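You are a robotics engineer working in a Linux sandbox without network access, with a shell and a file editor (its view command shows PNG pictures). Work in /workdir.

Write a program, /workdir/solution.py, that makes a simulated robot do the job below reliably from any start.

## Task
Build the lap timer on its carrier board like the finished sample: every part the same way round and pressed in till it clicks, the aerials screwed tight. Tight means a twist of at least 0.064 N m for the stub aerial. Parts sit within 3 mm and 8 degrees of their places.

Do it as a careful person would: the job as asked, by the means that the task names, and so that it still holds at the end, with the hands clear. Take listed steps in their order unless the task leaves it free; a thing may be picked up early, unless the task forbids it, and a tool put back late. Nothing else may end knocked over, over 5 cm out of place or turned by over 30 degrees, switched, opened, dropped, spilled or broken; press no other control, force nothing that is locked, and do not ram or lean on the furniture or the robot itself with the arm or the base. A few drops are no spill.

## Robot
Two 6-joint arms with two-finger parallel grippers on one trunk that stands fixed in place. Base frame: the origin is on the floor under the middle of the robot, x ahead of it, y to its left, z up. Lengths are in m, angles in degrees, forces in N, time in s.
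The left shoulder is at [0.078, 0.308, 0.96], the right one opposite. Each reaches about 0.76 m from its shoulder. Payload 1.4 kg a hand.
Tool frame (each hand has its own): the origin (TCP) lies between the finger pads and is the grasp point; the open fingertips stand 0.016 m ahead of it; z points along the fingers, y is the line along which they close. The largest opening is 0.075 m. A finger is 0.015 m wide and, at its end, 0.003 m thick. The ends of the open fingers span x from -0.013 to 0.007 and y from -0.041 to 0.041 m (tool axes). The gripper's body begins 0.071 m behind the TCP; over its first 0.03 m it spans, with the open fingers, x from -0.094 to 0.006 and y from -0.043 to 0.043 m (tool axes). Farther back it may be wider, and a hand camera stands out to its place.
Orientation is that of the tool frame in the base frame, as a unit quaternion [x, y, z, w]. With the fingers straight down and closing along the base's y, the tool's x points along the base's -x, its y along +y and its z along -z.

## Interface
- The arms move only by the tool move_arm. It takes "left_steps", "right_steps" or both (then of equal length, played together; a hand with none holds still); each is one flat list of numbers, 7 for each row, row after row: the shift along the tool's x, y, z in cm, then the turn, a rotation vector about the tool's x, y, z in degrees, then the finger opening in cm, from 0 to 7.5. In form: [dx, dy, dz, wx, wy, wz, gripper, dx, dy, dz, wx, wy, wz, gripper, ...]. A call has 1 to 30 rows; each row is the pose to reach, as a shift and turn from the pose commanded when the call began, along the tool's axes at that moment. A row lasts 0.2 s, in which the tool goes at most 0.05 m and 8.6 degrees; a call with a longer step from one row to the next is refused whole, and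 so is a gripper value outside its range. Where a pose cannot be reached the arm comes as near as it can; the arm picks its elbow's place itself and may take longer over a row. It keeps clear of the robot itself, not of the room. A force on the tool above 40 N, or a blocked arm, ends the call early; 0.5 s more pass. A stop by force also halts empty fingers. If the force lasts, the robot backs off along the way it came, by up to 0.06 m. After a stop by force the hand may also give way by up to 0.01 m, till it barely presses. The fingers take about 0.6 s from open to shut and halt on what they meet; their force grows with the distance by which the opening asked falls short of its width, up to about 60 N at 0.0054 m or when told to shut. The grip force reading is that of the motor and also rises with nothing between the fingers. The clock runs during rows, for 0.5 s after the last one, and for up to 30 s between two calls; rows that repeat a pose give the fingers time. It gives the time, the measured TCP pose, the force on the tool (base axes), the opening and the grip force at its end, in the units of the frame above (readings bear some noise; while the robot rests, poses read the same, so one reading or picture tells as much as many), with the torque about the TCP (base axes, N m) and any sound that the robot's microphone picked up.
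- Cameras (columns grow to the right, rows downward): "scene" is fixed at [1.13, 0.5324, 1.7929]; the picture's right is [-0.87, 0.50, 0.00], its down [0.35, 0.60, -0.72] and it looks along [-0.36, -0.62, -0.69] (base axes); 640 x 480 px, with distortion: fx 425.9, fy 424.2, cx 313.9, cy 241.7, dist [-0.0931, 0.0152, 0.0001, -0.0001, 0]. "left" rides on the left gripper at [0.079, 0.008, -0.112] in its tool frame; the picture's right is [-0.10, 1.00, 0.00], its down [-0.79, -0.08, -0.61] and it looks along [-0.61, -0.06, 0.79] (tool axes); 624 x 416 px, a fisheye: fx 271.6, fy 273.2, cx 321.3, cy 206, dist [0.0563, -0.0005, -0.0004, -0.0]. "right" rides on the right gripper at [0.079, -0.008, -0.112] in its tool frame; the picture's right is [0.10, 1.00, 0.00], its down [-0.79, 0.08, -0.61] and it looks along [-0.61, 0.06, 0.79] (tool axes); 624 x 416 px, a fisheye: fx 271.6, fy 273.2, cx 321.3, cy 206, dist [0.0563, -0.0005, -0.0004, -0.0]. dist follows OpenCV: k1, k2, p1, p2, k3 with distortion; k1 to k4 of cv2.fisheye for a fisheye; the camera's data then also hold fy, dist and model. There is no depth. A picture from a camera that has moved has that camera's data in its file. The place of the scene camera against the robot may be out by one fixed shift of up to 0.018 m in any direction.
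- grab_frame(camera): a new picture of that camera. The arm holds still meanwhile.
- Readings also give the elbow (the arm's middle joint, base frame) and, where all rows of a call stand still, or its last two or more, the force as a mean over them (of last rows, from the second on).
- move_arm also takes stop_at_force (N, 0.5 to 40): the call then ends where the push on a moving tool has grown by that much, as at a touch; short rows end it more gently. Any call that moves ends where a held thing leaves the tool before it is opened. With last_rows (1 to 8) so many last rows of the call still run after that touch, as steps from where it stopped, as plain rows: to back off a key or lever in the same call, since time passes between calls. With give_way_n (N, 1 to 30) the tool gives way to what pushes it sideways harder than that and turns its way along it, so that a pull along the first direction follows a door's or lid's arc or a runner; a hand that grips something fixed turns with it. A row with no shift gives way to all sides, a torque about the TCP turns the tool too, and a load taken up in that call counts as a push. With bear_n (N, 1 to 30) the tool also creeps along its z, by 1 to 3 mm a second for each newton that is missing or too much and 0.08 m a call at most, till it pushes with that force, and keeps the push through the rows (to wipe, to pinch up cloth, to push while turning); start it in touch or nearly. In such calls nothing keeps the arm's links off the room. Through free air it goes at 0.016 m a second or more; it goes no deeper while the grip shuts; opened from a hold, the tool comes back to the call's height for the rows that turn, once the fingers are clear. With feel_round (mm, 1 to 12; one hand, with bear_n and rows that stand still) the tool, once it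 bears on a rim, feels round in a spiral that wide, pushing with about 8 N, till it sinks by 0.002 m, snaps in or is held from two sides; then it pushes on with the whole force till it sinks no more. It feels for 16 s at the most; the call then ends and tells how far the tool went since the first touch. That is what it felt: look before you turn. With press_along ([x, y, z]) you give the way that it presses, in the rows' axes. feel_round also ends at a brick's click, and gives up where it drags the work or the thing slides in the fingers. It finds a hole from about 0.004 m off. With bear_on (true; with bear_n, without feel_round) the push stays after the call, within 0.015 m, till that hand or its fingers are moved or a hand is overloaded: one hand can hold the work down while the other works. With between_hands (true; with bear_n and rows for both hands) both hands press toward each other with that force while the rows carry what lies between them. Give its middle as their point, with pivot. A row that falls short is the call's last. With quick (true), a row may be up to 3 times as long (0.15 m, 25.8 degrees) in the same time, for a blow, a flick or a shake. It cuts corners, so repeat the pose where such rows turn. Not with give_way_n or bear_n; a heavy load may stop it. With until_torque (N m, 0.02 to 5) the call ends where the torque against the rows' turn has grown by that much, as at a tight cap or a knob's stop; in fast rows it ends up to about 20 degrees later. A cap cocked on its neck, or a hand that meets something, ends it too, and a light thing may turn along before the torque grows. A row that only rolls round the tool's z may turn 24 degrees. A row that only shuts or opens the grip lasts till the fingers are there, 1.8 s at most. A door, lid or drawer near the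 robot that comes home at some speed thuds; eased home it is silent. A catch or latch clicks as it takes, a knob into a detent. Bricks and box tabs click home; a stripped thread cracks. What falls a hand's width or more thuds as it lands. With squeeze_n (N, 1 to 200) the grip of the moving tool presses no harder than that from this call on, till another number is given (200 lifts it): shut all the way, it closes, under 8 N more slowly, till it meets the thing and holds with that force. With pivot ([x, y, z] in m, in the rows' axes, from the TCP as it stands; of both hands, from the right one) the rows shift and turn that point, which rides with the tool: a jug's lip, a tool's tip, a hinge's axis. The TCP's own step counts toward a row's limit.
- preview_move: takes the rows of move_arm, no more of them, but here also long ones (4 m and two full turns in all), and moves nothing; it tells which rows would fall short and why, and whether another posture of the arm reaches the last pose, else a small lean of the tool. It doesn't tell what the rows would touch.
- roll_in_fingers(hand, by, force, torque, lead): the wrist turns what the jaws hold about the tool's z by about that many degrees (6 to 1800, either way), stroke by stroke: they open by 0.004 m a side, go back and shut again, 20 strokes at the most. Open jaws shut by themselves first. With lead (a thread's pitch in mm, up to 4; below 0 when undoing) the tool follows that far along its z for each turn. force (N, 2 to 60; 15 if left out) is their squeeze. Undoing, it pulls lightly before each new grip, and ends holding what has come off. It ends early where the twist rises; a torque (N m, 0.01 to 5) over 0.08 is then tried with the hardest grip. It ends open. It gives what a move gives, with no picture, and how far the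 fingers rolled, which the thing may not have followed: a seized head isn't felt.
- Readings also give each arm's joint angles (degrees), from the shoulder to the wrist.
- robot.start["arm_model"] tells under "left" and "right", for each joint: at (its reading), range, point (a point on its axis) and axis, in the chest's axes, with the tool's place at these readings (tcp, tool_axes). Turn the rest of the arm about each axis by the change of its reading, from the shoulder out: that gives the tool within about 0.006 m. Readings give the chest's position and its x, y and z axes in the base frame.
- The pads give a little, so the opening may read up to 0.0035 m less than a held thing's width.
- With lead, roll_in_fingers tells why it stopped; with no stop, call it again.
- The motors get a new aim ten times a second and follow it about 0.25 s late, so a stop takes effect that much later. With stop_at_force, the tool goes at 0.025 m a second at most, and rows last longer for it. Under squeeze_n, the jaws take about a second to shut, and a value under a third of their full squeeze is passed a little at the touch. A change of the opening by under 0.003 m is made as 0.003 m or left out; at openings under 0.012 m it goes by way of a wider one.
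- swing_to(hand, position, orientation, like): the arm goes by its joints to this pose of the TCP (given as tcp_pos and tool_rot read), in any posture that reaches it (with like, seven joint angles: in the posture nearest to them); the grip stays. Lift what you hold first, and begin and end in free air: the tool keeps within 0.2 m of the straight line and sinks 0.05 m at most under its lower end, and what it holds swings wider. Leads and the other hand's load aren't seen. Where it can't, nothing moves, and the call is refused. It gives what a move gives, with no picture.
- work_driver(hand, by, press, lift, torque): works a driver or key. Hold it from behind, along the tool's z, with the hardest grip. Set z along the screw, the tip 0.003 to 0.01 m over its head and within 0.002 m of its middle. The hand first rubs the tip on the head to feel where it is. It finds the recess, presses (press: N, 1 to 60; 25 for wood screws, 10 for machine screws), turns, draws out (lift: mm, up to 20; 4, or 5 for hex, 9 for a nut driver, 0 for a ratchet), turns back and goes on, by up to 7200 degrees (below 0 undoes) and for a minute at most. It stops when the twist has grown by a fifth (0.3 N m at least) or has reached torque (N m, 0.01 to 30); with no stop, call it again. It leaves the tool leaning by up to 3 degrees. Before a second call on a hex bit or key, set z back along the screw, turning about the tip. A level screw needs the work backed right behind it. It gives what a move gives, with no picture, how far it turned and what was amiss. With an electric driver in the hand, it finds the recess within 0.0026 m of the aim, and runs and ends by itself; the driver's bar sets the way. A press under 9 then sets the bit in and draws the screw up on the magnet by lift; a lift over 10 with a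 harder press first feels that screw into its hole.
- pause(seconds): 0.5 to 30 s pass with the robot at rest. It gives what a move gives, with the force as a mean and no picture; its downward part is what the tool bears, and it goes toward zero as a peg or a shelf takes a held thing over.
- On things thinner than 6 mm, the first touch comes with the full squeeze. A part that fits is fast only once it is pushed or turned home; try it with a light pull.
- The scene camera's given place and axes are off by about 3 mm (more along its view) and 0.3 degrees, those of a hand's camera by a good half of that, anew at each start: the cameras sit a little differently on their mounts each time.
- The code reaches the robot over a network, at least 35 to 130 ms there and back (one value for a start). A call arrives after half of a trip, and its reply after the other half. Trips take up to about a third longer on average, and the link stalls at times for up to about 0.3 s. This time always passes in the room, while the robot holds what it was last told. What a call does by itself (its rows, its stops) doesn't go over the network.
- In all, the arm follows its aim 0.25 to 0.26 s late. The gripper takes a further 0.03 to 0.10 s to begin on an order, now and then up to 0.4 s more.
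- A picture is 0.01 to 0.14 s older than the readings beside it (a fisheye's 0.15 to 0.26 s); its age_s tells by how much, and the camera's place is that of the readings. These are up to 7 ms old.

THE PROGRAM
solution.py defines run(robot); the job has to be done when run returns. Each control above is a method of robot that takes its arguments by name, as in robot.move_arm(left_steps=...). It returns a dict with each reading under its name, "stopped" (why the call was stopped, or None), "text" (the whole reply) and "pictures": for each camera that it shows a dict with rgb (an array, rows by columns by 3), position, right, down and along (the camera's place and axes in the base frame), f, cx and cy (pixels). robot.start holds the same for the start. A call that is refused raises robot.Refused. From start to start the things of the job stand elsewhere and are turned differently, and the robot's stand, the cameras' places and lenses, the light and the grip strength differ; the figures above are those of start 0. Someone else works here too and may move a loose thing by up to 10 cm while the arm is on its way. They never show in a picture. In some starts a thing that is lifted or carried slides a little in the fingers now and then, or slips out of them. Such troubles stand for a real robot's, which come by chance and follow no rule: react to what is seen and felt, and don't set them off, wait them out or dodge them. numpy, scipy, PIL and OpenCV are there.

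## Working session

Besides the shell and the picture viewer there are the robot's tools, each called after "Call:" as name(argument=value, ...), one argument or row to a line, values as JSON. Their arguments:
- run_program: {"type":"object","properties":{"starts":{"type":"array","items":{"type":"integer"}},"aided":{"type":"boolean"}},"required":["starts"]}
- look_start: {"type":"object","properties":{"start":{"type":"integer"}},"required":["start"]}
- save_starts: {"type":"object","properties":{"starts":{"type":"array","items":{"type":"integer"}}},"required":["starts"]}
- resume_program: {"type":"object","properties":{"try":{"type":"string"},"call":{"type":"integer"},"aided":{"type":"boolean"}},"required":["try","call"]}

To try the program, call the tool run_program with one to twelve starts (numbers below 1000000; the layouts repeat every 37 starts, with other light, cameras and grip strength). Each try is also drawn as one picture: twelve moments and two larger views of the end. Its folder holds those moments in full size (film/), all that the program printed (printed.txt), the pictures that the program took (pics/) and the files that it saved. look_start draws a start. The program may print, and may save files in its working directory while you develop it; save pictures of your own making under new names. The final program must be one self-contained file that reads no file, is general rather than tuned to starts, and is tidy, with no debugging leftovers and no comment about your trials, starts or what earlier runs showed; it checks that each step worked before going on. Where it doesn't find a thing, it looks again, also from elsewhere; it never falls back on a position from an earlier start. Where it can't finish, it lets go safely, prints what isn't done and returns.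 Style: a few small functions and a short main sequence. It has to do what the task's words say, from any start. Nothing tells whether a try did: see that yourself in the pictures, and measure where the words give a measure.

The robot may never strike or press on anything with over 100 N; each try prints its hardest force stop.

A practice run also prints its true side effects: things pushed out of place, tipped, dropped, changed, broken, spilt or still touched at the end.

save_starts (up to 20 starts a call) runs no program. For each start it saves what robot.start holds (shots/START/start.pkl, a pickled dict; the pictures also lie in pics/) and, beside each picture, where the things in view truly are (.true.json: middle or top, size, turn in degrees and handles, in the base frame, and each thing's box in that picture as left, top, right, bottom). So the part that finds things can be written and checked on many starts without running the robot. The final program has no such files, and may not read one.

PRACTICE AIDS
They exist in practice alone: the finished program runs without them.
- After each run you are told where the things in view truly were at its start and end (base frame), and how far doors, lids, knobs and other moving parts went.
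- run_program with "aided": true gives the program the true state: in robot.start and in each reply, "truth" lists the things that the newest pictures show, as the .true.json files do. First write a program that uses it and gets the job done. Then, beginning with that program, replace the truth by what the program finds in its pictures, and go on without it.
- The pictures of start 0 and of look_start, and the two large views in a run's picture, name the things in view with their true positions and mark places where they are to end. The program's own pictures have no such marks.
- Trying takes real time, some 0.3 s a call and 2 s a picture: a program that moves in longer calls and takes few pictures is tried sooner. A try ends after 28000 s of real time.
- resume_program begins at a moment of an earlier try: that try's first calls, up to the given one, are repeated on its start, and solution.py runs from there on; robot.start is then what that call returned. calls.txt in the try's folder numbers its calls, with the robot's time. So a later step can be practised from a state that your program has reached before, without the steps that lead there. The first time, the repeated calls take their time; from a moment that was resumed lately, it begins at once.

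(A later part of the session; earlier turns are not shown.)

```bash
cd /workdir; ls; ls dev; wc -l src/*.py; cat dev/hooks.py; cat dev/full.py
```

```text
__pycache__
a1.py
a10.py
a11.py
a12.py
a13.py
a14.py
a15.py
a16.py
a17.py
a18.py
a19.py
a2.py
a20.py
a21.py
a22.py
a23.py
a24.py
a25.py
a26.py
a27.py
a3.py
a4.py
a5.py
a6.py
a7.py
a8.py
a9.py
b1.py
b2.py
b3.py
b4.py
ba.py
bmodel.py
boards.json
build.py
buz.pkl
c1.py
cams.pkl
common_dev.py
core.py
dev
dl.py
dv.py
e1.py
e34a.py
e34b.py
e34c.py
e34d.py
ed.py
ev.pkl
ev.py
ev2.pkl
ev2.py
ev_34.log
ev_34.pkl
ev_base.log
ev_base.pkl
ev_new.log
ev_new.pkl
f1.out
f3.out
fake.py
fits.pkl
free029.log
k1.py
k2.py
k3.py
k4.py
l1.py
l2.py
lag.npy
lib.py
mont.py
old
p.out
p.py
p1.py
p2.py
p3.py
pics
pl.py
pm0.py
pv.py
r1.py
runs
seg.sh
sh.py
shots
sm.py
sm.sh
solution.py
src
st.py
st2.py
st3.py
st4.py
start0
survey.pkl
t1.py
t2.py
t3.py
t4.py
t5.py
tr.sh
trace.txt
tru.py
v
vis.py
y1.py
y2.py
y3.py
y4.py
y5.py
z1.py
z10.py
z11.py
z2.py
z3.py
z4.py
z5.py
z6.py
z7.py
z7a.log
z7b.log
z8.py
z9.py
full.py
hooks.py
short.py
survey.py
x1.py
x2.py
x3.py
x4.py
x5.py
x6.py
   134 src/a_geometry.py
   159 src/b_models.py
   291 src/c_vision.py
   310 src/d_detect.py
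   346 src/e_arm.py
   215 src/f_plan.py
   143 src/g_bench.py
   503 src/h_job.py
  2101 total
import pickle,time,sys,traceback,copy
np.set_printoptions(precision=1,suppress=True,linewidth=200,legacy='1.25')
LOG=dict(views=[],states={},fits=[]);T0=time.time()
class Proxy:
    def __init__(s,r): s.r=r;s.start=r.start;s.Refused=r.Refused;s.n=0;s.last=r.start;s.truth=None
    def __getattr__(s,k):
        f=getattr(s.r,k)
        def g(**kw):
            s.n+=1
            try: r=f(**kw)
            except s.Refused as e: say('   REFUSED',k,str(e)[:200]);raise
            if 'time' in r: s.last=r
            if r.get('truth'): s.truth=r['truth']
            ex={a:b for a,b in r.items() if ('out of reach' in a or a in('stopped','heard')) and b}
            if ex: say('   <%s>'%k,str(ex)[:260])
            return r
        return g
PX=[None];BENCHES=[None]
TR=open('trace.txt','w')
def say(*a): print('[%d %.0f %.0f/%.0f]'%(PX[0].n,PX[0].last['time'],time.time()-T0,time.process_time()),*a,flush=True,file=TR)
def wrap(cls,name,after=None,before=None):
    f=getattr(cls,name) if cls else globals()[name]
    def g(*a,**k):
        c=before(*a,**k) if before else None
        r=f(*a,**k)
        if after: after(r,c,*a,**k)
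        return r
    setattr(cls,name,g) if cls else globals().__setitem__(name,g)
def hd(h): return 'p%.0f y%.0f l%.0f'%(np.degrees(np.arcsin(-h[2,0])),np.degrees(np.arctan2(-h[0,1],h[1,1])),np.degrees(np.arcsin(h[2,1])))
def pd(p): return '%s %s yaw %.0f tilt %.0f q%.2f'%(p.kind.name,p.middle,np.degrees(np.arctan2(*(p.pose[1::-1,0] if abs(p.pose[2,2])>.7 else p.pose[1::-1,2]))),np.degrees(np.arccos(np.clip(p.pose[2,2],-1,1))),p.quality)
def wgap(a,b): return np.r_[origin(b)-origin(a),Rotation.from_matrix(b[:3,:3]@a[:3,:3].T).as_rotvec(degrees=True)]
def snap_parts(P): return [(KINDS.index(p.kind),p.pose,p.quality,p.turned) for p in P]
def pose_of(new,old):
    a,b=new[0].corners,old[0].corners;R=Rotation.align_vectors(a-a.mean(0),b-b.mean(0))[0].as_matrix();return frame(R,a.mean(0)-R@b.mean(0))
def light(d):
    v=d.pop('view',None)
    if v: d.update(camera=v.camera,mount=v.mount,opening=v.opening,joints=v.joints,information=v.information)
    return d
def _look(v,c,s):
    if len(LOG['views'])>8: light(LOG['views'][-8])
    b=BENCHES[0];LOG['views'].append(dict(n=PX[0].n,arm=s.name,view=v,cam0=v.camera,truth=PX[0].truth,base=s.rig.base,carrier=b.carrier,loose=snap_parts(b.loose),fitted=snap_parts(b.fitted),tray=pose_of(b.tray,TRAY),mat=pose_of(b.mat,MAT)))
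wrap(Arm,'look',_look)
def _locate(r,c,s,view,part,guess,prior,*a,**k):
    LOG['fits'].append(dict(view=len(LOG['views'])-1,kind=KINDS.index(part.kind),start=c,guess=guess,prior=prior,pose=r[1],match=r[0]))
    say('   locate v%d m%.2f'%(len(LOG['views'])-1,r[0]),'moved',wgap(c,r[1]),'reg',None if view.information is None else wgap(LOG['views'][-1]['cam0']@inv(view.mount),view.tool))
wrap(Bench,'locate',_locate,lambda s,view,part,*a,**k:part.pose)
wrap(Bench,'scan',lambda r,c,s,v,centre,radius,*a:say(' scan v%d'%(len(LOG['views'])-1),centre,[pd(p) for p in s.loose if p not in c] if radius<100 else [p.kind.name[:9] for p in s.loose if p not in c]),lambda s,*a:list(s.loose))
wrap(Hold,'take',lambda r,c,s:say('  taken w%.1f'%s.arm.width,'slip',gap(s.planned,s.grasp.pose)),lambda s:say(' take',pd(s.part),s.arm.name,hd(s.part.pose@s.grasp.pose),'cost %.1f'%s.grasp.cost))
wrap(Planner,'best_seat',lambda r,c,s,arm,g,w:say('  goal SEAT',None if r is None else (hd(s.seat@r@g),'slack %.0f'%arm.slack(s.seat@r@g))))
wrap(Planner,'best_stage',lambda r,c,s,arm,g,w:say('  goal stage',None if r is None else (origin(r),hd(r@g),'slack %.0f'%arm.slack(r@g))))
wrap(Hold,'comes_free',lambda r,c,s:say('   FREE',r,'%.1f'%(s.arm.pose[2,3]-c)),lambda s:s.arm.pose[2,3])
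wrap(Hold,'abandon',None,lambda s,p:say('  ABANDON w%.1f'%s.arm.width,origin(s.arm.pose)))
wrap(Hold,'find',lambda r,c,s,v:LOG.__setitem__('last',r))
wrap(Bench,'search',None,lambda s,k,a:say(' SEARCH',k.name,a))
wrap(None,'in_the_way',lambda r,c,*a:r and say(' BLOCKER',pd(r),a[-1]))
def print(*a,file=None,**k):
    import builtins
    if file: return builtins.print(*a,file=file,**k)
    e=sys.exc_info()[1]
    say('TROUBLE' if e else 'RESULT',*a,'' if e is None or isinstance(e,Trouble) else 'Error '+traceback.format_exc()[-900:])
    if not e: builtins.print(*a)
    elif not isinstance(e,(Trouble,PX[0].Refused)):
        LOG['bugs']=LOG.get('bugs',0)+1
        if LOG['bugs']>25: raise e
def truth_near(b,p):
    T=[t for t in PX[0].truth or [] if t['name']==NAMES[KINDS.index(p.kind)]]
    t=min(T,key=lambda t:norm(put(b.rig.base,np.multiply(t['centre'],1e3))-p.middle),default=None)
    return t and (put(b.rig.base,np.multiply(t['centre'],1e3)),t['yaw'],t['tilt'])
NAMES=['yellow fuse','round buzzer','stub aerial','video receiver module','red power module','blue display module','green processor module','purple logger module','round cell','menu knob','green key cap','red key cap']
def off(h,pose,seat): return gap(h.bench.carrier@at(*origin(seat)),pose@inv(seat)@at(*origin(seat)))
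def felt(f): return off(f.hold,inv(f.hold.drift)@f.arm.pose@inv(f.hold.grasp.pose),f.seat)
def _sight(r,c,s,resting=None,**k):
    seat=min(s.kind.seats,key=lambda t:norm(origin(t)-origin(s.part.pose)));m,raw=LOG['last']
    if norm(origin(seat)-origin(s.part.pose))<35 and 'just_taken' not in k:
        seat=min((seat@turn('z',a*360/s.kind.symmetry) for a in range(s.kind.symmetry)),key=lambda t:norm(off(s,s.part.pose,t)[3:]))
        say('   AT' if resting is None else '   ON',off(s,s.part.pose,seat),'raw',off(s,raw,seat),'slip',gap(s.planned,s.grasp.pose),'m%.2f'%m,'' if resting is None else 'want z%.1f'%off(s,resting,seat)[2])
    if s.kind is BUZZER: say('   SPIN',pd(s.part),truth_near(s.bench,s.part))
wrap(Hold,'sight',_sight)
wrap(Fitting,'hook',lambda r,c,s,w,lean,aim:say('   HOOKED',w.sum(0)[:2],aim[:2],felt(s),'lean %.0f'%norm(lean),'elbow %.0f'%s.arm.joints[2]))
wrap(Fitting,'press',lambda r,c,s,*a:say('   PUSH',a[0],r,felt(s)))
wrap(Fastening,'screw',lambda r,c,s,a:say('   SCREWED',r,a,'%.0f'%s.hold.part.turned,truth_near(s.hold.bench,s.hold.part)))
wrap(Fitting,'stroke',lambda r,c,s,a,f,**k:say('   STROKE',a,f,'%.0f'%s.hold.part.turned,'w%.1f'%s.arm.width,'stud',put(s.hold.drift@s.hold.bench.carrier,s.centre)-s.centre,'hand',c,truth_near(s.hold.bench,s.hold.part)),lambda s,*a,**k:wgap(s.hand(),s.arm.pose) if isinstance(s,Fastening) else 0)
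wrap(Planner,'best_swing',lambda r,c,s:say('  FASTEN',r[0].name,hd(s.seat@r[1].pose),origin(r[1].pose),r[2],'slack %.0f'%r[0].slack(s.seat@r[1].pose)))
wrap(Fastening,'sight_carrier',lambda r,c,s:r or say('   NO CARRIER'))
wrap(Fastening,'review',lambda r,c,s:say('  REVIEW',s.hold.part in s.hold.bench.fitted))
wrap(Fitting,'sits',lambda r,c,s,p:say('   SITS',r,s.offset(p)))
wrap(Arm,'lower',lambda r,c,s,p,h,t=False:say('   lower',h,int(t),r,'lag',(s.lag*10)))
wrap(Bench,'look',lambda r,c,s,*a:say('   CARRIER',gap(np.eye(4),s.carrier)) if norm(gap(c,s.carrier))>1.5 else 0,lambda s,*a:s.carrier)
ARMKEYS=('errors','tcp_sightings','opening','load','aim','lag','stopped','lens')
def save_state(b,**extra):
    LOG['states'][PX[0].n]=copy.deepcopy(dict(base=b.rig.base,arms=[{k:(vars(a)[k] if k!='lens' else dict(f=a.lens.focal[0],fy=a.lens.focal[1],cx=a.lens.centre[0],cy=a.lens.centre[1],dist=a.lens.dist)) for k in ARMKEYS} for a in b.rig.arms],sightings=[b.rig.sightings[a] for a in b.rig.arms],carrier=b.carrier,failures=b.failures,missed=snap_parts(b.missed),loose=snap_parts(b.loose),fitted=snap_parts(b.fitted),tray=pose_of(b.tray,TRAY),mat=pose_of(b.mat,MAT),extra=extra,time=PX[0].last['time']))
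def restore(robot,folder,n):
    d=pickle.load(open(f'/workdir/runs/{folder}/log.pkl','rb'))['states'][n]
    rig=Rig.__new__(Rig);rig.robot=robot;rig.time=0;rig.heard='';rig.base=d['base'];arms=[]
    for (name,side),x in zip((('right',-1),('left',1)),d['arms']):
        a=Arm.__new__(Arm);vars(a).update(x,rig=rig,name=name,side=side);a.lens=Lens(dict(x['lens'],rgb=np.zeros((416,624,3))));a.joints=a.aim;a.width=a.opening;a.heard='';arms.append(a)
        if name+'_tcp_pos' in robot.start: a.note(robot.start)
    rig.arms=tuple(arms);rig.sightings=dict(zip(arms,d['sightings']));b=BENCHES[0]=Bench(rig)
    b.loose,b.fitted=([Part(KINDS[k],*p) for k,*p in d[w]] for w in('loose','fitted'));b.tray,b.mat=(moved(d[k] if d[k].ndim>1 else at(*d[k]),S) for k,S in(('tray',TRAY),('mat',MAT)));b.carrier=d['carrier'];b.failures=d['failures'];b.missed=[Part(KINDS[k],*p) for k,*p in d['missed']];b.update();robot.n=n;b.extra=d.get('extra',{})
    return b
def find_state(robot):
    import glob
    for f in sorted(glob.glob('/workdir/runs/0[2-9]*/calls.txt'))[::-1]:
        for l in open(f):
            w=l.split()
            if len(w)>2 and w[0].isdigit() and abs(float(w[1])-robot.start['time'])<.06:
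                try:
                    b=restore(robot,f.split('/')[-2],int(w[0]))
                    if max(np.abs(a.aim-a.joints).max() for a in b.rig.arms)<4: say('RESUMED',f,w[0]);return b,f.split('/')[-2],int(w[0])
                except (KeyError,FileNotFoundError): pass
def dump(b):
    V=[light(d) for d in LOG['views']]
    save_state(b);rig=b.rig
    pickle.dump(dict(LOG,views=V,base=rig.base,lens={a.name:dict(f=a.lens.focal[0],fy=a.lens.focal[1],cx=a.lens.centre[0],cy=a.lens.centre[1],dist=a.lens.dist) for a in rig.arms},errors={a.name:a.errors for a in rig.arms},tcp={a.name:a.tcp_sightings for a in rig.arms},sightings={a.name:rig.sightings[a] for a in rig.arms}),open('log.pkl','wb'))
wrap(None,'install',None,lambda b,k,seat,a:say('INSTALL',k.name,origin(seat)))
wrap(None,'advance',None,lambda b,*a:save_state(b))
wrap(Bench,'__init__',lambda r,c,s,rig:BENCHES.__setitem__(0,s))
def begin(robot):
    b=Bench(Rig(robot))
    for arm in b.rig.arms: b.rig.calibrate(arm);b.survey(arm)
    for p in b.loose: say('   ',pd(p))
    return b
_run=run
def run(robot):
    robot=PX[0]=Proxy(robot)
    try: globals().get('main',_run)(robot)
    except Exception: say(traceback.format_exc());print(traceback.format_exc()[-400:])
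    finally: import resource;say('END',resource.getrusage(0).ru_maxrss//1024,'MB');dump(BENCHES[0])
def _follow(r,c,s,path,**k):
    L=PX[0].last
    if s.opening==0: LOG['twist']='tz %.2f F %s'%(L[s.name+'_ft_torque'][2],np.array(L[s.name+'_contact_force']))+' Tfull '+str(L[s.name+'_ft_torque'])
wrap(Arm,'follow',_follow)
wrap(Fitting,'stroke',lambda r,c,s,*a,**k:say('   TWIST',LOG.get('twist'),'arm',put(inv(s.arm.rig.base),s.centre)[:2]-put(inv(s.arm.rig.base),origin(s.arm.pose))[:2]))
wrap(Hold,'drag',None,lambda s,w:say('  DRAG',pd(s.part),s.arm.name,hd(s.part.pose@s.grasp.pose),w,'tip',put(s.part.pose@s.grasp.pose,[0,0,16])-s.part.middle,'cost %.0f'%s.grasp.cost))
PATIENCE=3200
```

```bash
cd /workdir; cat src/h_job.py
```

```text
# ---------------------------------------------------------------- taking parts and fitting them

SQUEEZE = 60
TOUCH, BEAR, DRAG = 2.5, 6, 4.2  # N: to rest a part on its socket, to keep it down, to slide it
SHORT = 2.5  # how far short of its socket a part is set down before it is slid there
DITHER = (0, 1, -1, 0)  # try by try: what the camera judges least well is varied
BEYOND = (.8, 2.3, 3.8, -.7)  # try by try: how far beyond its stud a hollow part is aimed
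THREAD, TIGHT = 1460, .09  # the turn that runs an aerial down to its stop, and the twist in N m that proves it tight


class Hold:
    """A part on its way in a hand."""

    def __init__(self, bench, arm, part, grasp):
        self.bench, self.arm, self.part, self.grasp = bench, arm, part, grasp
        self.kind, self.planned, self.home = part.kind, grasp.pose, part.pose
        self.drift = np.eye(4)  # from the pictures' frame to that of the arm's readings

    def reach(self):
        """Brings the open fingers round the part, by a last look from just over it."""
        arm, part, grasp = self.arm, self.part, self.grasp
        self.bench.rig.use(arm)
        arm.opening = grasp.width + PLAY
        arm.hover(at(z=26) @ part.pose @ grasp.pose)
        view = self.bench.look(arm)
        if self.bench.refine(view, part, 10) < .4:
            if not self.bench.failures_at(part):
                raise Trouble('the %s does not lie as it did' % self.kind.name)
            part.pose = self.home  # it was found here twice, and just shows badly from this side
        self.planned = grasp.pose = turn('z', -gap(self.home, part.pose)[5] * self.kind.round) @ grasp.pose
        hand = arm.pose @ inv(view.tool) @ part.pose @ grasp.pose
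        miss = arm.lower(hand, 26)
        if 2 < np.abs(miss).max() < 5:
            miss = arm.lower(hand, 26)
        if np.abs(miss).max() > 5:
            raise Trouble('the hand did not get down to the %s' % self.kind.name)
        grasp.pose = grasp.pose @ at(*-(miss @ hand[:3, :3]) * [1, 0, 1])

    def take(self):
        self.reach()
        self.arm.grip(0, squeeze_n=SQUEEZE)
        self.check_grip()
        if not self.comes_free():
            raise Trouble('the %s does not come up' % self.kind.name)
        self.bench.loose.remove(self.part)
        self.arm.load, self.bench.rig.heard = put(inv(self.grasp.pose), corners(self.kind.solids)), ''
        self.arm.lift(22)
        self.sight(depth_trust=.5, just_taken=True)

    def drag(self, way):
        """Drags the part along a level way with the shut fingertips."""
        self.reach()
        hand, tip, ahead = self.arm.pose, put(self.arm.pose, [0, 0, FINGER[0, 0]]), way / norm(way)
        shifts = np.linspace(0 * way, way + RUN_IN * ahead, 5)
        commands = [self.arm.pushing(at(*shift) @ hand, tip + shift, 1.5 * (ahead - UP)) for shift in shifts]
        self.arm.sweep([*commands, self.arm.solve(at(*shifts[-1]) @ hand)], [3] + [5] * 4 + [3])
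        self.part.pose = at(*way) @ self.part.pose

    def check_grip(self):
        if not -3.6 < self.arm.width - self.grasp.width < 1.5:
            raise Trouble('the hand does not hold the %s squarely' % self.kind.name)

    def comes_free(self):
        """Eases off and pulls lightly. Tells whether the hand rose."""
        self.arm.play(self.arm.joints, 10, rest=0)
        start = self.arm.pose
        self.arm.go(at(z=13) @ start, stride=6, rest=0)
        return self.arm.pose[2, 3] - start[2, 3] > 4

    def find(self, view):
        """Fits the part in the fingers to a picture; more freely if it seems to have slid."""
        expected, pads = view.tool @ inv(self.grasp.pose), self.grasp.pose @ at(z=12)
        self.part.pose = expected
        match, seen = self.bench.locate(view, self.part, expected, spread(2, .7, 2, 1, 3, 1, pose=pads), 6)
        hard_to_see = self.kind is KNOB or self.kind is START_CAP and view.information is not None  # mirror; green on green
        for tilt in (0, 12, -12) if match < .56 and not hard_to_see else ():
            self.part.pose = guess = expected @ pads @ turn('y', tilt) @ inv(pads)
            other = self.bench.locate(view, self.part, guess, spread(5, .7, 5, 1, 8, 1, pose=pads), 18)
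            match, seen = other if other[0] > max(match + .18, .6) else (match, seen)
        return match, seen

    def too_low(self, pose, seen, resting):
        """By how much the part must be higher than in this pose: it is resting at a known height, or over its seat."""
        rise = 0
        if resting is not None and abs(resting - seen)[2, 3] < 4.6:
            rise = np.clip(resting[2, 3], seen[2, 3] - 1.3, seen[2, 3] + 1.8) - pose[2, 3]
            rise *= abs(rise) < 4
        for seat in origin(self.bench.carrier @ np.array(self.kind.seats)) - origin(pose):
            if norm(seat[:2]) < 7 and seat[2] > 1:
                rise = min(max(rise, seat[2]), 4)
        return rise

    def sight(self, resting=None, depth_trust=.15, just_taken=False):
        """Measures the part in the fingers. Gives how the arm's readings stand against the picture.

        A picture tells little of the part's distance; its height over the carrier tells more.
        """
        arm, part = self.arm, self.part
        self.check_grip()
        part.pose = arm.pose @ inv(self.grasp.pose)
        carrier, view = self.bench.carrier, self.bench.look(arm, [part])
        self.drift = self.drift @ carrier @ inv(self.bench.carrier)
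        expected, (match, seen) = view.tool @ inv(self.grasp.pose), self.find(view)
        if match < .25:
            raise Trouble('the %s has shifted in the fingers' % self.kind.name)
        spin = turn('z', gap(expected, seen)[5] * (self.kind is BUZZER))
        axes = facing(view.camera, put(expected, [0, 0, self.kind.size[2] / 2]))
        change = gap(axes, seen @ inv(spin) @ inv(expected) @ axes)
        change *= np.where(abs(change) > 5, 1, [1, 1, depth_trust, .5, .5, .5])
        change[2:] *= np.clip((match - .3) / .3, 0, 1)
        if view.information is not None:
            rise = self.too_low(axes @ step(change) @ inv(axes) @ expected, seen, resting)
            change[2] += rise * axes[2, 2] / (axes[2, 2] ** 2 + .06)
        part.pose = axes @ step(change) @ inv(axes) @ expected
        if just_taken:
            turned = spin @ (end_for_end(view, part) if match > .35 else np.eye(4))
            part.pose, self.planned = part.pose @ turned, inv(turned) @ self.planned
        self.grasp.pose = inv(part.pose) @ view.tool
        return arm.pose @ inv(view.tool)

    def rough_grasp(self):
        """The grasp to plan with: the planned one unless the part lies quite otherwise in the fingers."""
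        return self.planned if norm(gap(self.planned, self.grasp.pose) / [4, 4, 4, 8, 8, 8]) < 1 else self.grasp.pose

    def hand(self, pose):
        return self.drift @ pose @ self.grasp.pose

    def let_go(self):
        self.arm.grip(self.arm.opening or min(self.arm.width + PLAY, 75))
        self.arm.load = np.zeros((0, 3))
        self.arm.lift(20, 10)
        self.arm.rise()

    def set_down(self, planner):
        """Lays the part on the best free spot, or else back where it was."""
        pose = planner.best_stage(self.arm, self.rough_grasp(), self.grasp.width)
        if pose is None:
            self.grasp.pose, pose = self.planned, planner.best_stage(self.arm, self.planned, self.grasp.width)
        self.drift, self.part.pose = np.eye(4), self.home if pose is None else pose
        self.arm.hover(at(z=9) @ self.hand(self.part.pose))
        self.arm.lower(at(z=-5) @ self.hand(self.part.pose), 16, True)
        self.let_go()
        self.bench.loose.append(self.part)

    def abandon(self, planner):
        """Frees the hand after a mishap, and notes where to look for the part."""
        arm, part = self.arm, self.part
        if part not in self.bench.loose:
            for _ in range(3):
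                with suppress(Trouble):
                    if arm.width > 3 and self.comes_free():
                        return self.set_down(planner)
            tips = put(arm.pose, [0, 0, 12])
            part.pose = at(*tips[:2], max(height_at(self.bench.ground, tips), BENCH)) @ rests(self.kind)[0]
            self.bench.loose.append(part)
        self.let_go()


class Fitting:
    """A held part's way into its seat. The soft arm is steered by the forces that it is to put on the part's foot."""

    def __init__(self, hold, seat, terrain):
        self.hold, self.arm, self.kind, self.seat, self.terrain = hold, hold.arm, hold.kind, seat, terrain
        self.hollow, self.twist = min(self.kind.lean) < 0, 0
        points = corners(moved(seat, self.kind.solids))
        foot = points[points[:, 2] < points[:, 2].min() + .2]
        self.centre = (foot.min(0) + foot.max(0)) / 2
        self.foot = (foot - self.centre) * (.3 if self.hollow else 1)
        self.across = facing(seat @ hold.grasp.pose @ self.arm.mount(self.arm.errors), self.centre)[:3, 0]
        self.away = np.cross(UP, self.across)

    def pose(self, shift=0, lean=np.zeros(3), twist=0.0):
        """The part at the socket's mouth, leant along a level vector so that its lowest edge is at the rim."""
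        attitude = step(np.r_[0, 0, 0, np.cross(UP, lean)]) @ turn('z', twist + self.twist)
        place = self.centre + shift + UP * (self.kind.rim - put(attitude, self.foot)[:, 2].min())
        return self.hold.bench.carrier @ at(*place) @ attitude @ at(*-self.centre) @ self.seat

    def pushing(self, pose, force):
        return self.arm.pushing(self.hold.hand(pose), put(self.hold.drift @ pose @ inv(self.seat), self.centre), force)

    def offset(self, pose):
        """How far a pose of the part is beside its seat, over it and tilted."""
        change = gap(self.hold.bench.carrier @ at(*self.centre), pose @ inv(self.seat) @ at(*self.centre))
        return np.array([norm(change[:2]), change[2], norm(change[3:5])])

    def sits(self, pose):
        """Tells whether the part is in its socket or on its stud, if only just."""
        beside, over, tilt = self.offset(pose)
        return beside < 3.3 and -2.5 < over < self.kind.rim * .7 and tilt < 6

    def clicked(self):
        return 'snap' in self.arm.rig.heard or 'click' in self.arm.rig.heard

    def hindrance(self, poses):
        """What speaks against the hand's poses with the part in these."""
        hands = np.array(poses) @ self.hold.grasp.pose
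        return self.terrain.cost(hands, self.hold.grasp.width).clip(0, 80) + (6 - self.arm.slack(hands)).clip(0) ** 2

    def ways_in(self):
        """The pairs of level ways along which the part can be slid into its socket, each with a lean; the best first."""
        signs = [np.c_[[a, b]] for a in (1, -1) for b in (1, -1)]
        pairs = [sign * self.away for sign in signs[::3]] if self.hollow else [sign * np.eye(3)[:2] for sign in signs]
        pairs, choices = [ways * np.c_[np.not_equal(self.kind.lean, 0)] for ways in pairs], []
        for ways in pairs:
            leans = np.outer([1, .65, .35], self.kind.lean @ ways)
            costs = self.hindrance([self.pose(-SHORT * ways.sum(0), lean) for lean in leans]) + [0, 6, 14]
            choices.append((costs.min(), ways, leans[costs.argmin()]))
        choices.sort(key=lambda choice: choice[0])
        return [choice[1:] for choice in choices if choice[0] < choices[0][0] + 8]

    def hover(self, pose):
        """Brings the part over a pose and measures it there; again, more from the front, if it is caught on something."""
        for shy in (6 * (self.kind is RECEIVER), 6):  # an aerial stands close behind each receiver
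            self.arm.hover(at(-shy, 0, 5) @ self.hold.hand(pose))
            self.hold.drift = self.hold.sight()
            if self.offset(self.hold.part.pose)[1] < self.kind.rim + 20:
                return
        raise Trouble('the %s does not get down to its seat' % self.kind.name)

    def gauge(self, ways, lean):
        """Takes the part's measure over the socket and, resting on the rim, beside it."""
        hold, aside = self.hold, self.across * np.copysign(SHORT, self.across @ ways.sum(0))
        self.hover(self.pose(aside, lean))
        if self.hindrance([self.pose(-UP * self.kind.rim / 2)])[0] >= 80:
            raise Trouble('the %s cannot go in as it is held' % self.kind.name)
        if self.kind is not CELL:
            beside = self.pose(aside, lean)
            self.arm.lower(hold.hand(beside), 8, True)
            self.arm.play(self.pushing(beside, -TOUCH * UP), 4)
            hold.sight(beside)
            self.arm.play(self.arm.joints, 10, rest=0)
            self.arm.go(at(z=6) @ self.arm.pose, stride=6, rest=0)

    def hook(self, ways, lean, aim):
        """Sets the dipped edge into the socket, slides it to one wall and along that to the next, and rights the part."""
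        short, along_wall = ways * (1 if self.hollow else SHORT), ways[1] + ways[0] / 3
        moves = [(self.pose(aim - short.sum(0), lean), 0), (self.pose(aim - short[1], lean), ways[0]),
                 (self.pose(aim, lean), along_wall / norm(along_wall))]
        wiggle = 4 if self.kind is BUZZER else 1.5
        moves += [(self.pose(aim, lean * share, twist * wiggle), ways.sum(0) * share / 4)
                  for share, twist in ((.7, 0), (.35, 0), (0, 1), (0, -1), (0, 0))]
        self.arm.lower(self.hold.hand(moves[0][0]), 8, True)
        self.arm.sweep([self.pushing(pose, DRAG * way - BEAR * UP) for pose, way in moves], (6, 6, 6, 3, 2, 2, 3, 2))

    def enter(self, attempt):
        """Brings the part into the mouth of its socket, each time in another way."""
        choices, self.twist = self.ways_in(), 4 * DITHER[attempt] * (self.kind is BUZZER)
        ways, lean = choices[attempt % len(choices)]
        self.gauge(ways, lean)
        onward = np.sign(ways.sum(0) @ self.away)
        aim = BEYOND[attempt] + onward * (self.kind is AERIAL) if self.hollow else 1.8 * DITHER[attempt] * onward
        self.hook(ways, lean, self.away * aim)

    def press(self, force, rocking):
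        """Presses ever harder, rocking the part by so many degrees, and eases off. Tells whether it has clicked."""
        home, count = -UP * self.kind.rim, 20 if rocking else 9
        leans = turn('z', np.arange(count) * 36)[:, :3, 0] * rocking
        forces = np.linspace(BEAR + 2 * rocking, force, count)
        commands = [self.pushing(self.pose(home, lean), -push * UP) for lean, push in zip(leans, forces)]
        self.arm.sweep([*commands, self.pushing(self.pose(home), 0 * UP)], [2] + [1] * (count - 1) + [6])
        return self.clicked()

    def plug(self):
        """Presses the part in. Tells whether it clicked; if not, it is left in its socket to be pushed home."""
        hold = self.hold
        for attempt in range(len(DITHER)):
            self.enter(attempt)
            beside, over, _ = self.offset(inv(hold.drift) @ self.arm.pose @ inv(hold.grasp.pose))
            may_rock = self.kind is not KNOB or over < 4  # on top of its shaft it would turn in the fingers
            if beside < 5 and over < self.kind.rim + 1.5 and (self.press(21, 0) or may_rock and self.press(28, 3)):
                return True
            hold.sight(depth_trust=.6)
            stands_alone = may_rock and self.kind.symmetry > 1 and self.sits(hold.part.pose)  # a module has two sockets
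            if stands_alone or not any(hold.comes_free() for _ in range(2)):
                return self.clicked()
        raise Trouble('the %s did not go into its socket' % self.kind.name)

    def start_thread(self):
        """Sets the aerial on its stud and gives it a first turn."""
        hold = self.hold
        for attempt in range(len(DITHER)):
            self.enter(attempt)
            hold.drift = hold.sight()
            if self.sits(hold.part.pose):
                costs = self.hindrance([self.pose(-UP * 3, twist=-angle) for angle in range(30, 140, 5)])
                self.stroke(25 + 5 * np.argmax(np.r_[costs, np.inf] > 14), 4, squeeze_n=22)
                return False
            hold.comes_free()
        raise Trouble('the aerial did not go onto its stud')

    def stroke(self, angle, force, **options):
        """Turns the aerial clockwise while bearing on it, and eases off. Leads the carrier back if it has crept."""
        arm, start, shares = self.arm, self.arm.pose, np.linspace(0, 1, 13)
        stud = put(self.hold.drift @ self.hold.bench.carrier, self.centre)
        homeward = np.clip((self.centre - stud) * [.3, .3, 0], -2, 2)
        hands = at(*np.outer(homeward, shares)) @ at(*stud) @ turn('z', -angle * shares) @ at(*-stud) @ start
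        arm.follow(np.array([arm.pushing(hand, stud, -force * UP) for hand in hands]), rest=0, **options)
        if not arm.stopped:
            arm.play(arm.solve(hands[-1]), 30, rest=0)
        self.hold.part.turned -= gap(np.eye(4), arm.pose @ inv(start))[5]


class Fastening(Fitting):
    """The work on a part that sits on its seat and is not yet fast."""

    def sight_carrier(self):
        view = self.hold.bench.look(self.arm)
        if view.information is not None:
            self.hold.drift = self.arm.pose @ inv(view.tool)
        return view.information is not None

    def hand(self, twist=0):
        return self.hold.hand(self.pose(-UP * self.kind.rim / 2, twist=twist))

    def approach(self, opening):
        arm = self.arm
        arm.rig.use(arm)
        arm.opening, arm.rig.heard = opening, ''
        arm.hover(at(z=26) @ self.hand())
        if not self.sight_carrier():
            raise Trouble('the carrier does not show from over the %s' % self.kind.name)
        arm.lower(self.hand(), 26, True)

    def push_home(self):
        """Presses on the part's top with the shut fingertips. Tells whether it clicked."""
        hand = fingertips(frame((self.seat @ self.hold.grasp.pose)[:3, :3], (0, 0, 0)))
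        self.hold.grasp.pose = inv(self.seat) @ at(*self.centre[:2], corners(self.hold.part.solids)[:, 2].max()) @ hand
        self.approach(0)
        return self.press(30, 0)

    def screw(self, angle):
        """Screws the aerial on, stroke by stroke. Tells whether it stood the twist that makes it tight."""
        arm, part, opening = self.arm, self.hold.part, self.hold.grasp.width + PLAY + 3
        self.approach(opening)
        for _ in range(int(max(THREAD - part.turned, 0) + 720) // angle):
            before, down = part.turned, part.turned > THREAD
            arm.grip(0, squeeze_n=40 if down else 22, rest=0)
            self.hold.check_grip()
            self.sight_carrier()
            self.stroke(angle, 1 if down else 4, **dict(swing=4, until_torque=TIGHT) if down else {})
            if arm.stopped and not (down and 'torque' in arm.stopped):
                return False
            if arm.stopped and part.turned - before < 25:  # later in a stroke the joints' friction may stop it
                return True
            arm.grip(opening, rest=0)
            arm.follow(arm.solve(np.array([self.hand(twist) for twist in np.linspace(-angle, 0, 13)])), rest=0)
        return False

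    def review(self):
        """Looks whether the part still sits on its seat. If not, or if pushing has proved useless, it counts as loose."""
        bench, part = self.hold.bench, self.hold.part
        part.pushes += 1
        view = bench.look_at(self.arm, put(bench.carrier, part.middle), 170, 3)
        seen = Part(self.kind, self.pose(-UP * self.kind.rim / 2))
        if part.turned < 300 and view.information is not None and view.shows(seen.solids):
            bench.fitted.remove(part)
            match, pose = bench.locate(view, seen, seen.pose, spread(1.5, 1.5, 3, 5, 5, 5), 8)
            if match > .4 and self.sits(pose) and part.pushes < 3:
                bench.fitted.append(part)
            else:
                bench.loose.append(Part(self.kind, pose))
            bench.update()


# ---------------------------------------------------------------- the job

# Parts at the back come first, while the hand still has room there.
ORDER = [(FUSE, 0), (BUZZER, 0), *[(kind, row) for kind in (AERIAL, RECEIVER) for row in (1, 2, 0, 3)],
         *[(kind, 0) for kind in (POWER, DISPLAY, PROCESSOR, LOGGER, CELL)], (CELL, 1), (START_CAP, 0), (STOP_CAP, 0), (KNOB, 0)]
PATIENCE = 6500  # seconds after which nothing new is begun
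ADRIFT = 42  # how far the carrier may slide before the work on it is given up


def choose(bench, kind, seat):
    """The loose part of this kind that is easiest to bring to the seat, and the arm to look at it with."""
    def cost(part, _, grasp, __):
        may_roll_off = kind is CELL and part.middle[1] > 290  # the tray's edge
        return min(grasp.cost, 200) - 8 * min(part.quality, .6) - 20 * may_roll_off

    plans = [(part, *Planner(bench, kind, seat, [part]).first_step(part)) for part in bench.loose_of(kind)]
    part, arm, grasp, _ = min(plans, key=lambda plan: cost(*plan))
    return part, arm if grasp.cost < np.inf else bench.rig.arm_near(part.middle)


def in_the_way(bench, part, seat, cost):
    """A loose part that has to be cleared away before this one can go to the seat, if any."""
    for other in bench.loose:
        from_part, from_seat = (norm((other.middle - point)[:2]) for point in (part.middle, origin(seat)))
        if other is not part and (from_seat < 25 or cost > BLOCKED and min(from_part, from_seat) < 80):
            if from_seat < 25 or Planner(bench, part.kind, seat, [part, other]).first_step(part)[1].cost < cost - 15:
                return other


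def drag_clear(bench, planner, part, cost):
    """Drags a part aside if that makes it much easier to take than it is at this cost. Tells whether it did."""
    awkward = AWKWARD * (1 + bench.drags.count(part.kind) / 2)
    cost = cost + 10 * max(bench.failures_at(part) - 1, 0) ** 2
    way, onward = planner.best_way(part) if cost > awkward else (None, 0)
    if onward + awkward >= cost:
        return False
    arm, grasp = planner.best_drag(part, way)
    if grasp.cost == np.inf:
        raise Trouble('the %s cannot be reached where it lies' % part.kind.name)
    hold = Hold(bench, arm, part, grasp)
    bench.drags.append(part.kind)
    try:
        hold.drag(way)
    finally:
        hold.let_go()
    return True


def carry(bench, planner, part, seat, may_drag):
    """Takes a part and fits it or lays it down on its way. Tells whether it is fast on its seat now."""
    arm, grasp, fits = planner.first_step(part)
    if (may_drag or grasp.cost == np.inf) and drag_clear(bench, planner, part, grasp.cost):
        raise Trouble('the %s lay badly and was dragged aside' % part.kind.name)
    hold, hand = Hold(bench, arm, part, grasp), part.pose @ grasp.pose
    try:
        hold.take()
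        twin = planner.best_seat(arm, hold.rough_grasp(), grasp.width) if fits else None
        if twin is None:
            hold.set_down(planner)
            part.laid = True
            return False
        fitting, hand = Fitting(hold, seat @ twin, planner.at_seat), seat @ twin @ grasp.pose
        fast = fitting.start_thread() if part.kind is AERIAL else fitting.plug()
    except Exception:
        bench.failures.append(hand)
        hold.abandon(planner)
        raise
    bench.fitted.append(Part(part.kind, seat @ twin, fast, part.turned))
    bench.update()
    hold.let_go()
    bench.fitted[-1].quality = fast = fast or part.kind is not AERIAL and fitting.clicked()
    return fast


def fasten(bench, part):
    """Screws on or pushes home a part that sits on its seat. Tells whether it is fast now."""
    planner = Planner(bench, part.kind, bench.carrier @ part.pose, [])
    arm, grasp, angle = planner.best_swing()
    work, hand = Fastening(Hold(bench, arm, part, grasp), part.pose, planner.at_seat), planner.seat @ grasp.pose
    try:
        part.quality = work.screw(max(angle, 15)) if part.kind is AERIAL else work.push_home()
    finally:
        work.hold.let_go()
        if not part.quality:
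            bench.failures.append(hand)
            work.review()
    return part.quality


def advance(bench, kind, seat, angle):
    """Makes one move toward filling a seat. Tells whether a part is fast on it now."""
    for part in bench.fitted:
        if np.allclose(origin(part.pose), origin(seat)):
            return part.quality or fasten(bench, part)
    if not bench.loose_of(kind):
        bench.search(kind, angle)
    part = bench.spot(*choose(bench, kind, bench.carrier @ seat), angle)
    planner = Planner(bench, kind, bench.carrier @ seat, [part])
    arm, grasp, _ = planner.first_step(part)
    other = in_the_way(bench, part, planner.seat, grasp.cost)
    if other:
        part, reserved = bench.spot(other, bench.rig.arm_near(other.middle), angle), grow(height_map(part.solids), 70) > -100
        planner = Planner(bench, part.kind, None, [part], reserved)
    return carry(bench, planner, part, seat, angle % 3 != 2 and not bench.on_carrier(part))


def install(bench, kind, seat, angle):
    """Fills a seat, looking from another side after each mishap. Tells whether that worked."""
    for _ in range(14):
        if bench.rig.time > PATIENCE or norm(origin(bench.carrier)) > ADRIFT:
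            break
        try:
            if advance(bench, kind, seat, angle):
                return True
        except Missing as trouble:
            print(trouble)
            break
        except Exception as trouble:
            print(trouble)
            angle += 1
    return False


def run(robot):
    bench, todo = Bench(Rig(robot)), list(ORDER)
    try:
        for arm in bench.rig.arms:
            bench.rig.calibrate(arm)
            bench.survey(arm)
        for angle in range(3):
            bench.missed.clear()
            for kind, row in list(todo):
                if (kind is not LOGGER or (PROCESSOR, 0) not in todo) and install(bench, kind, kind.seats[row], angle):
                    todo.remove((kind, row))
        for arm in bench.rig.arms:
            arm.park()
    except Trouble as trouble:
        print(trouble)
    print('Not done: ' + ', '.join(kind.name for kind, _ in todo) if todo else 'The lap timer is built.')
```

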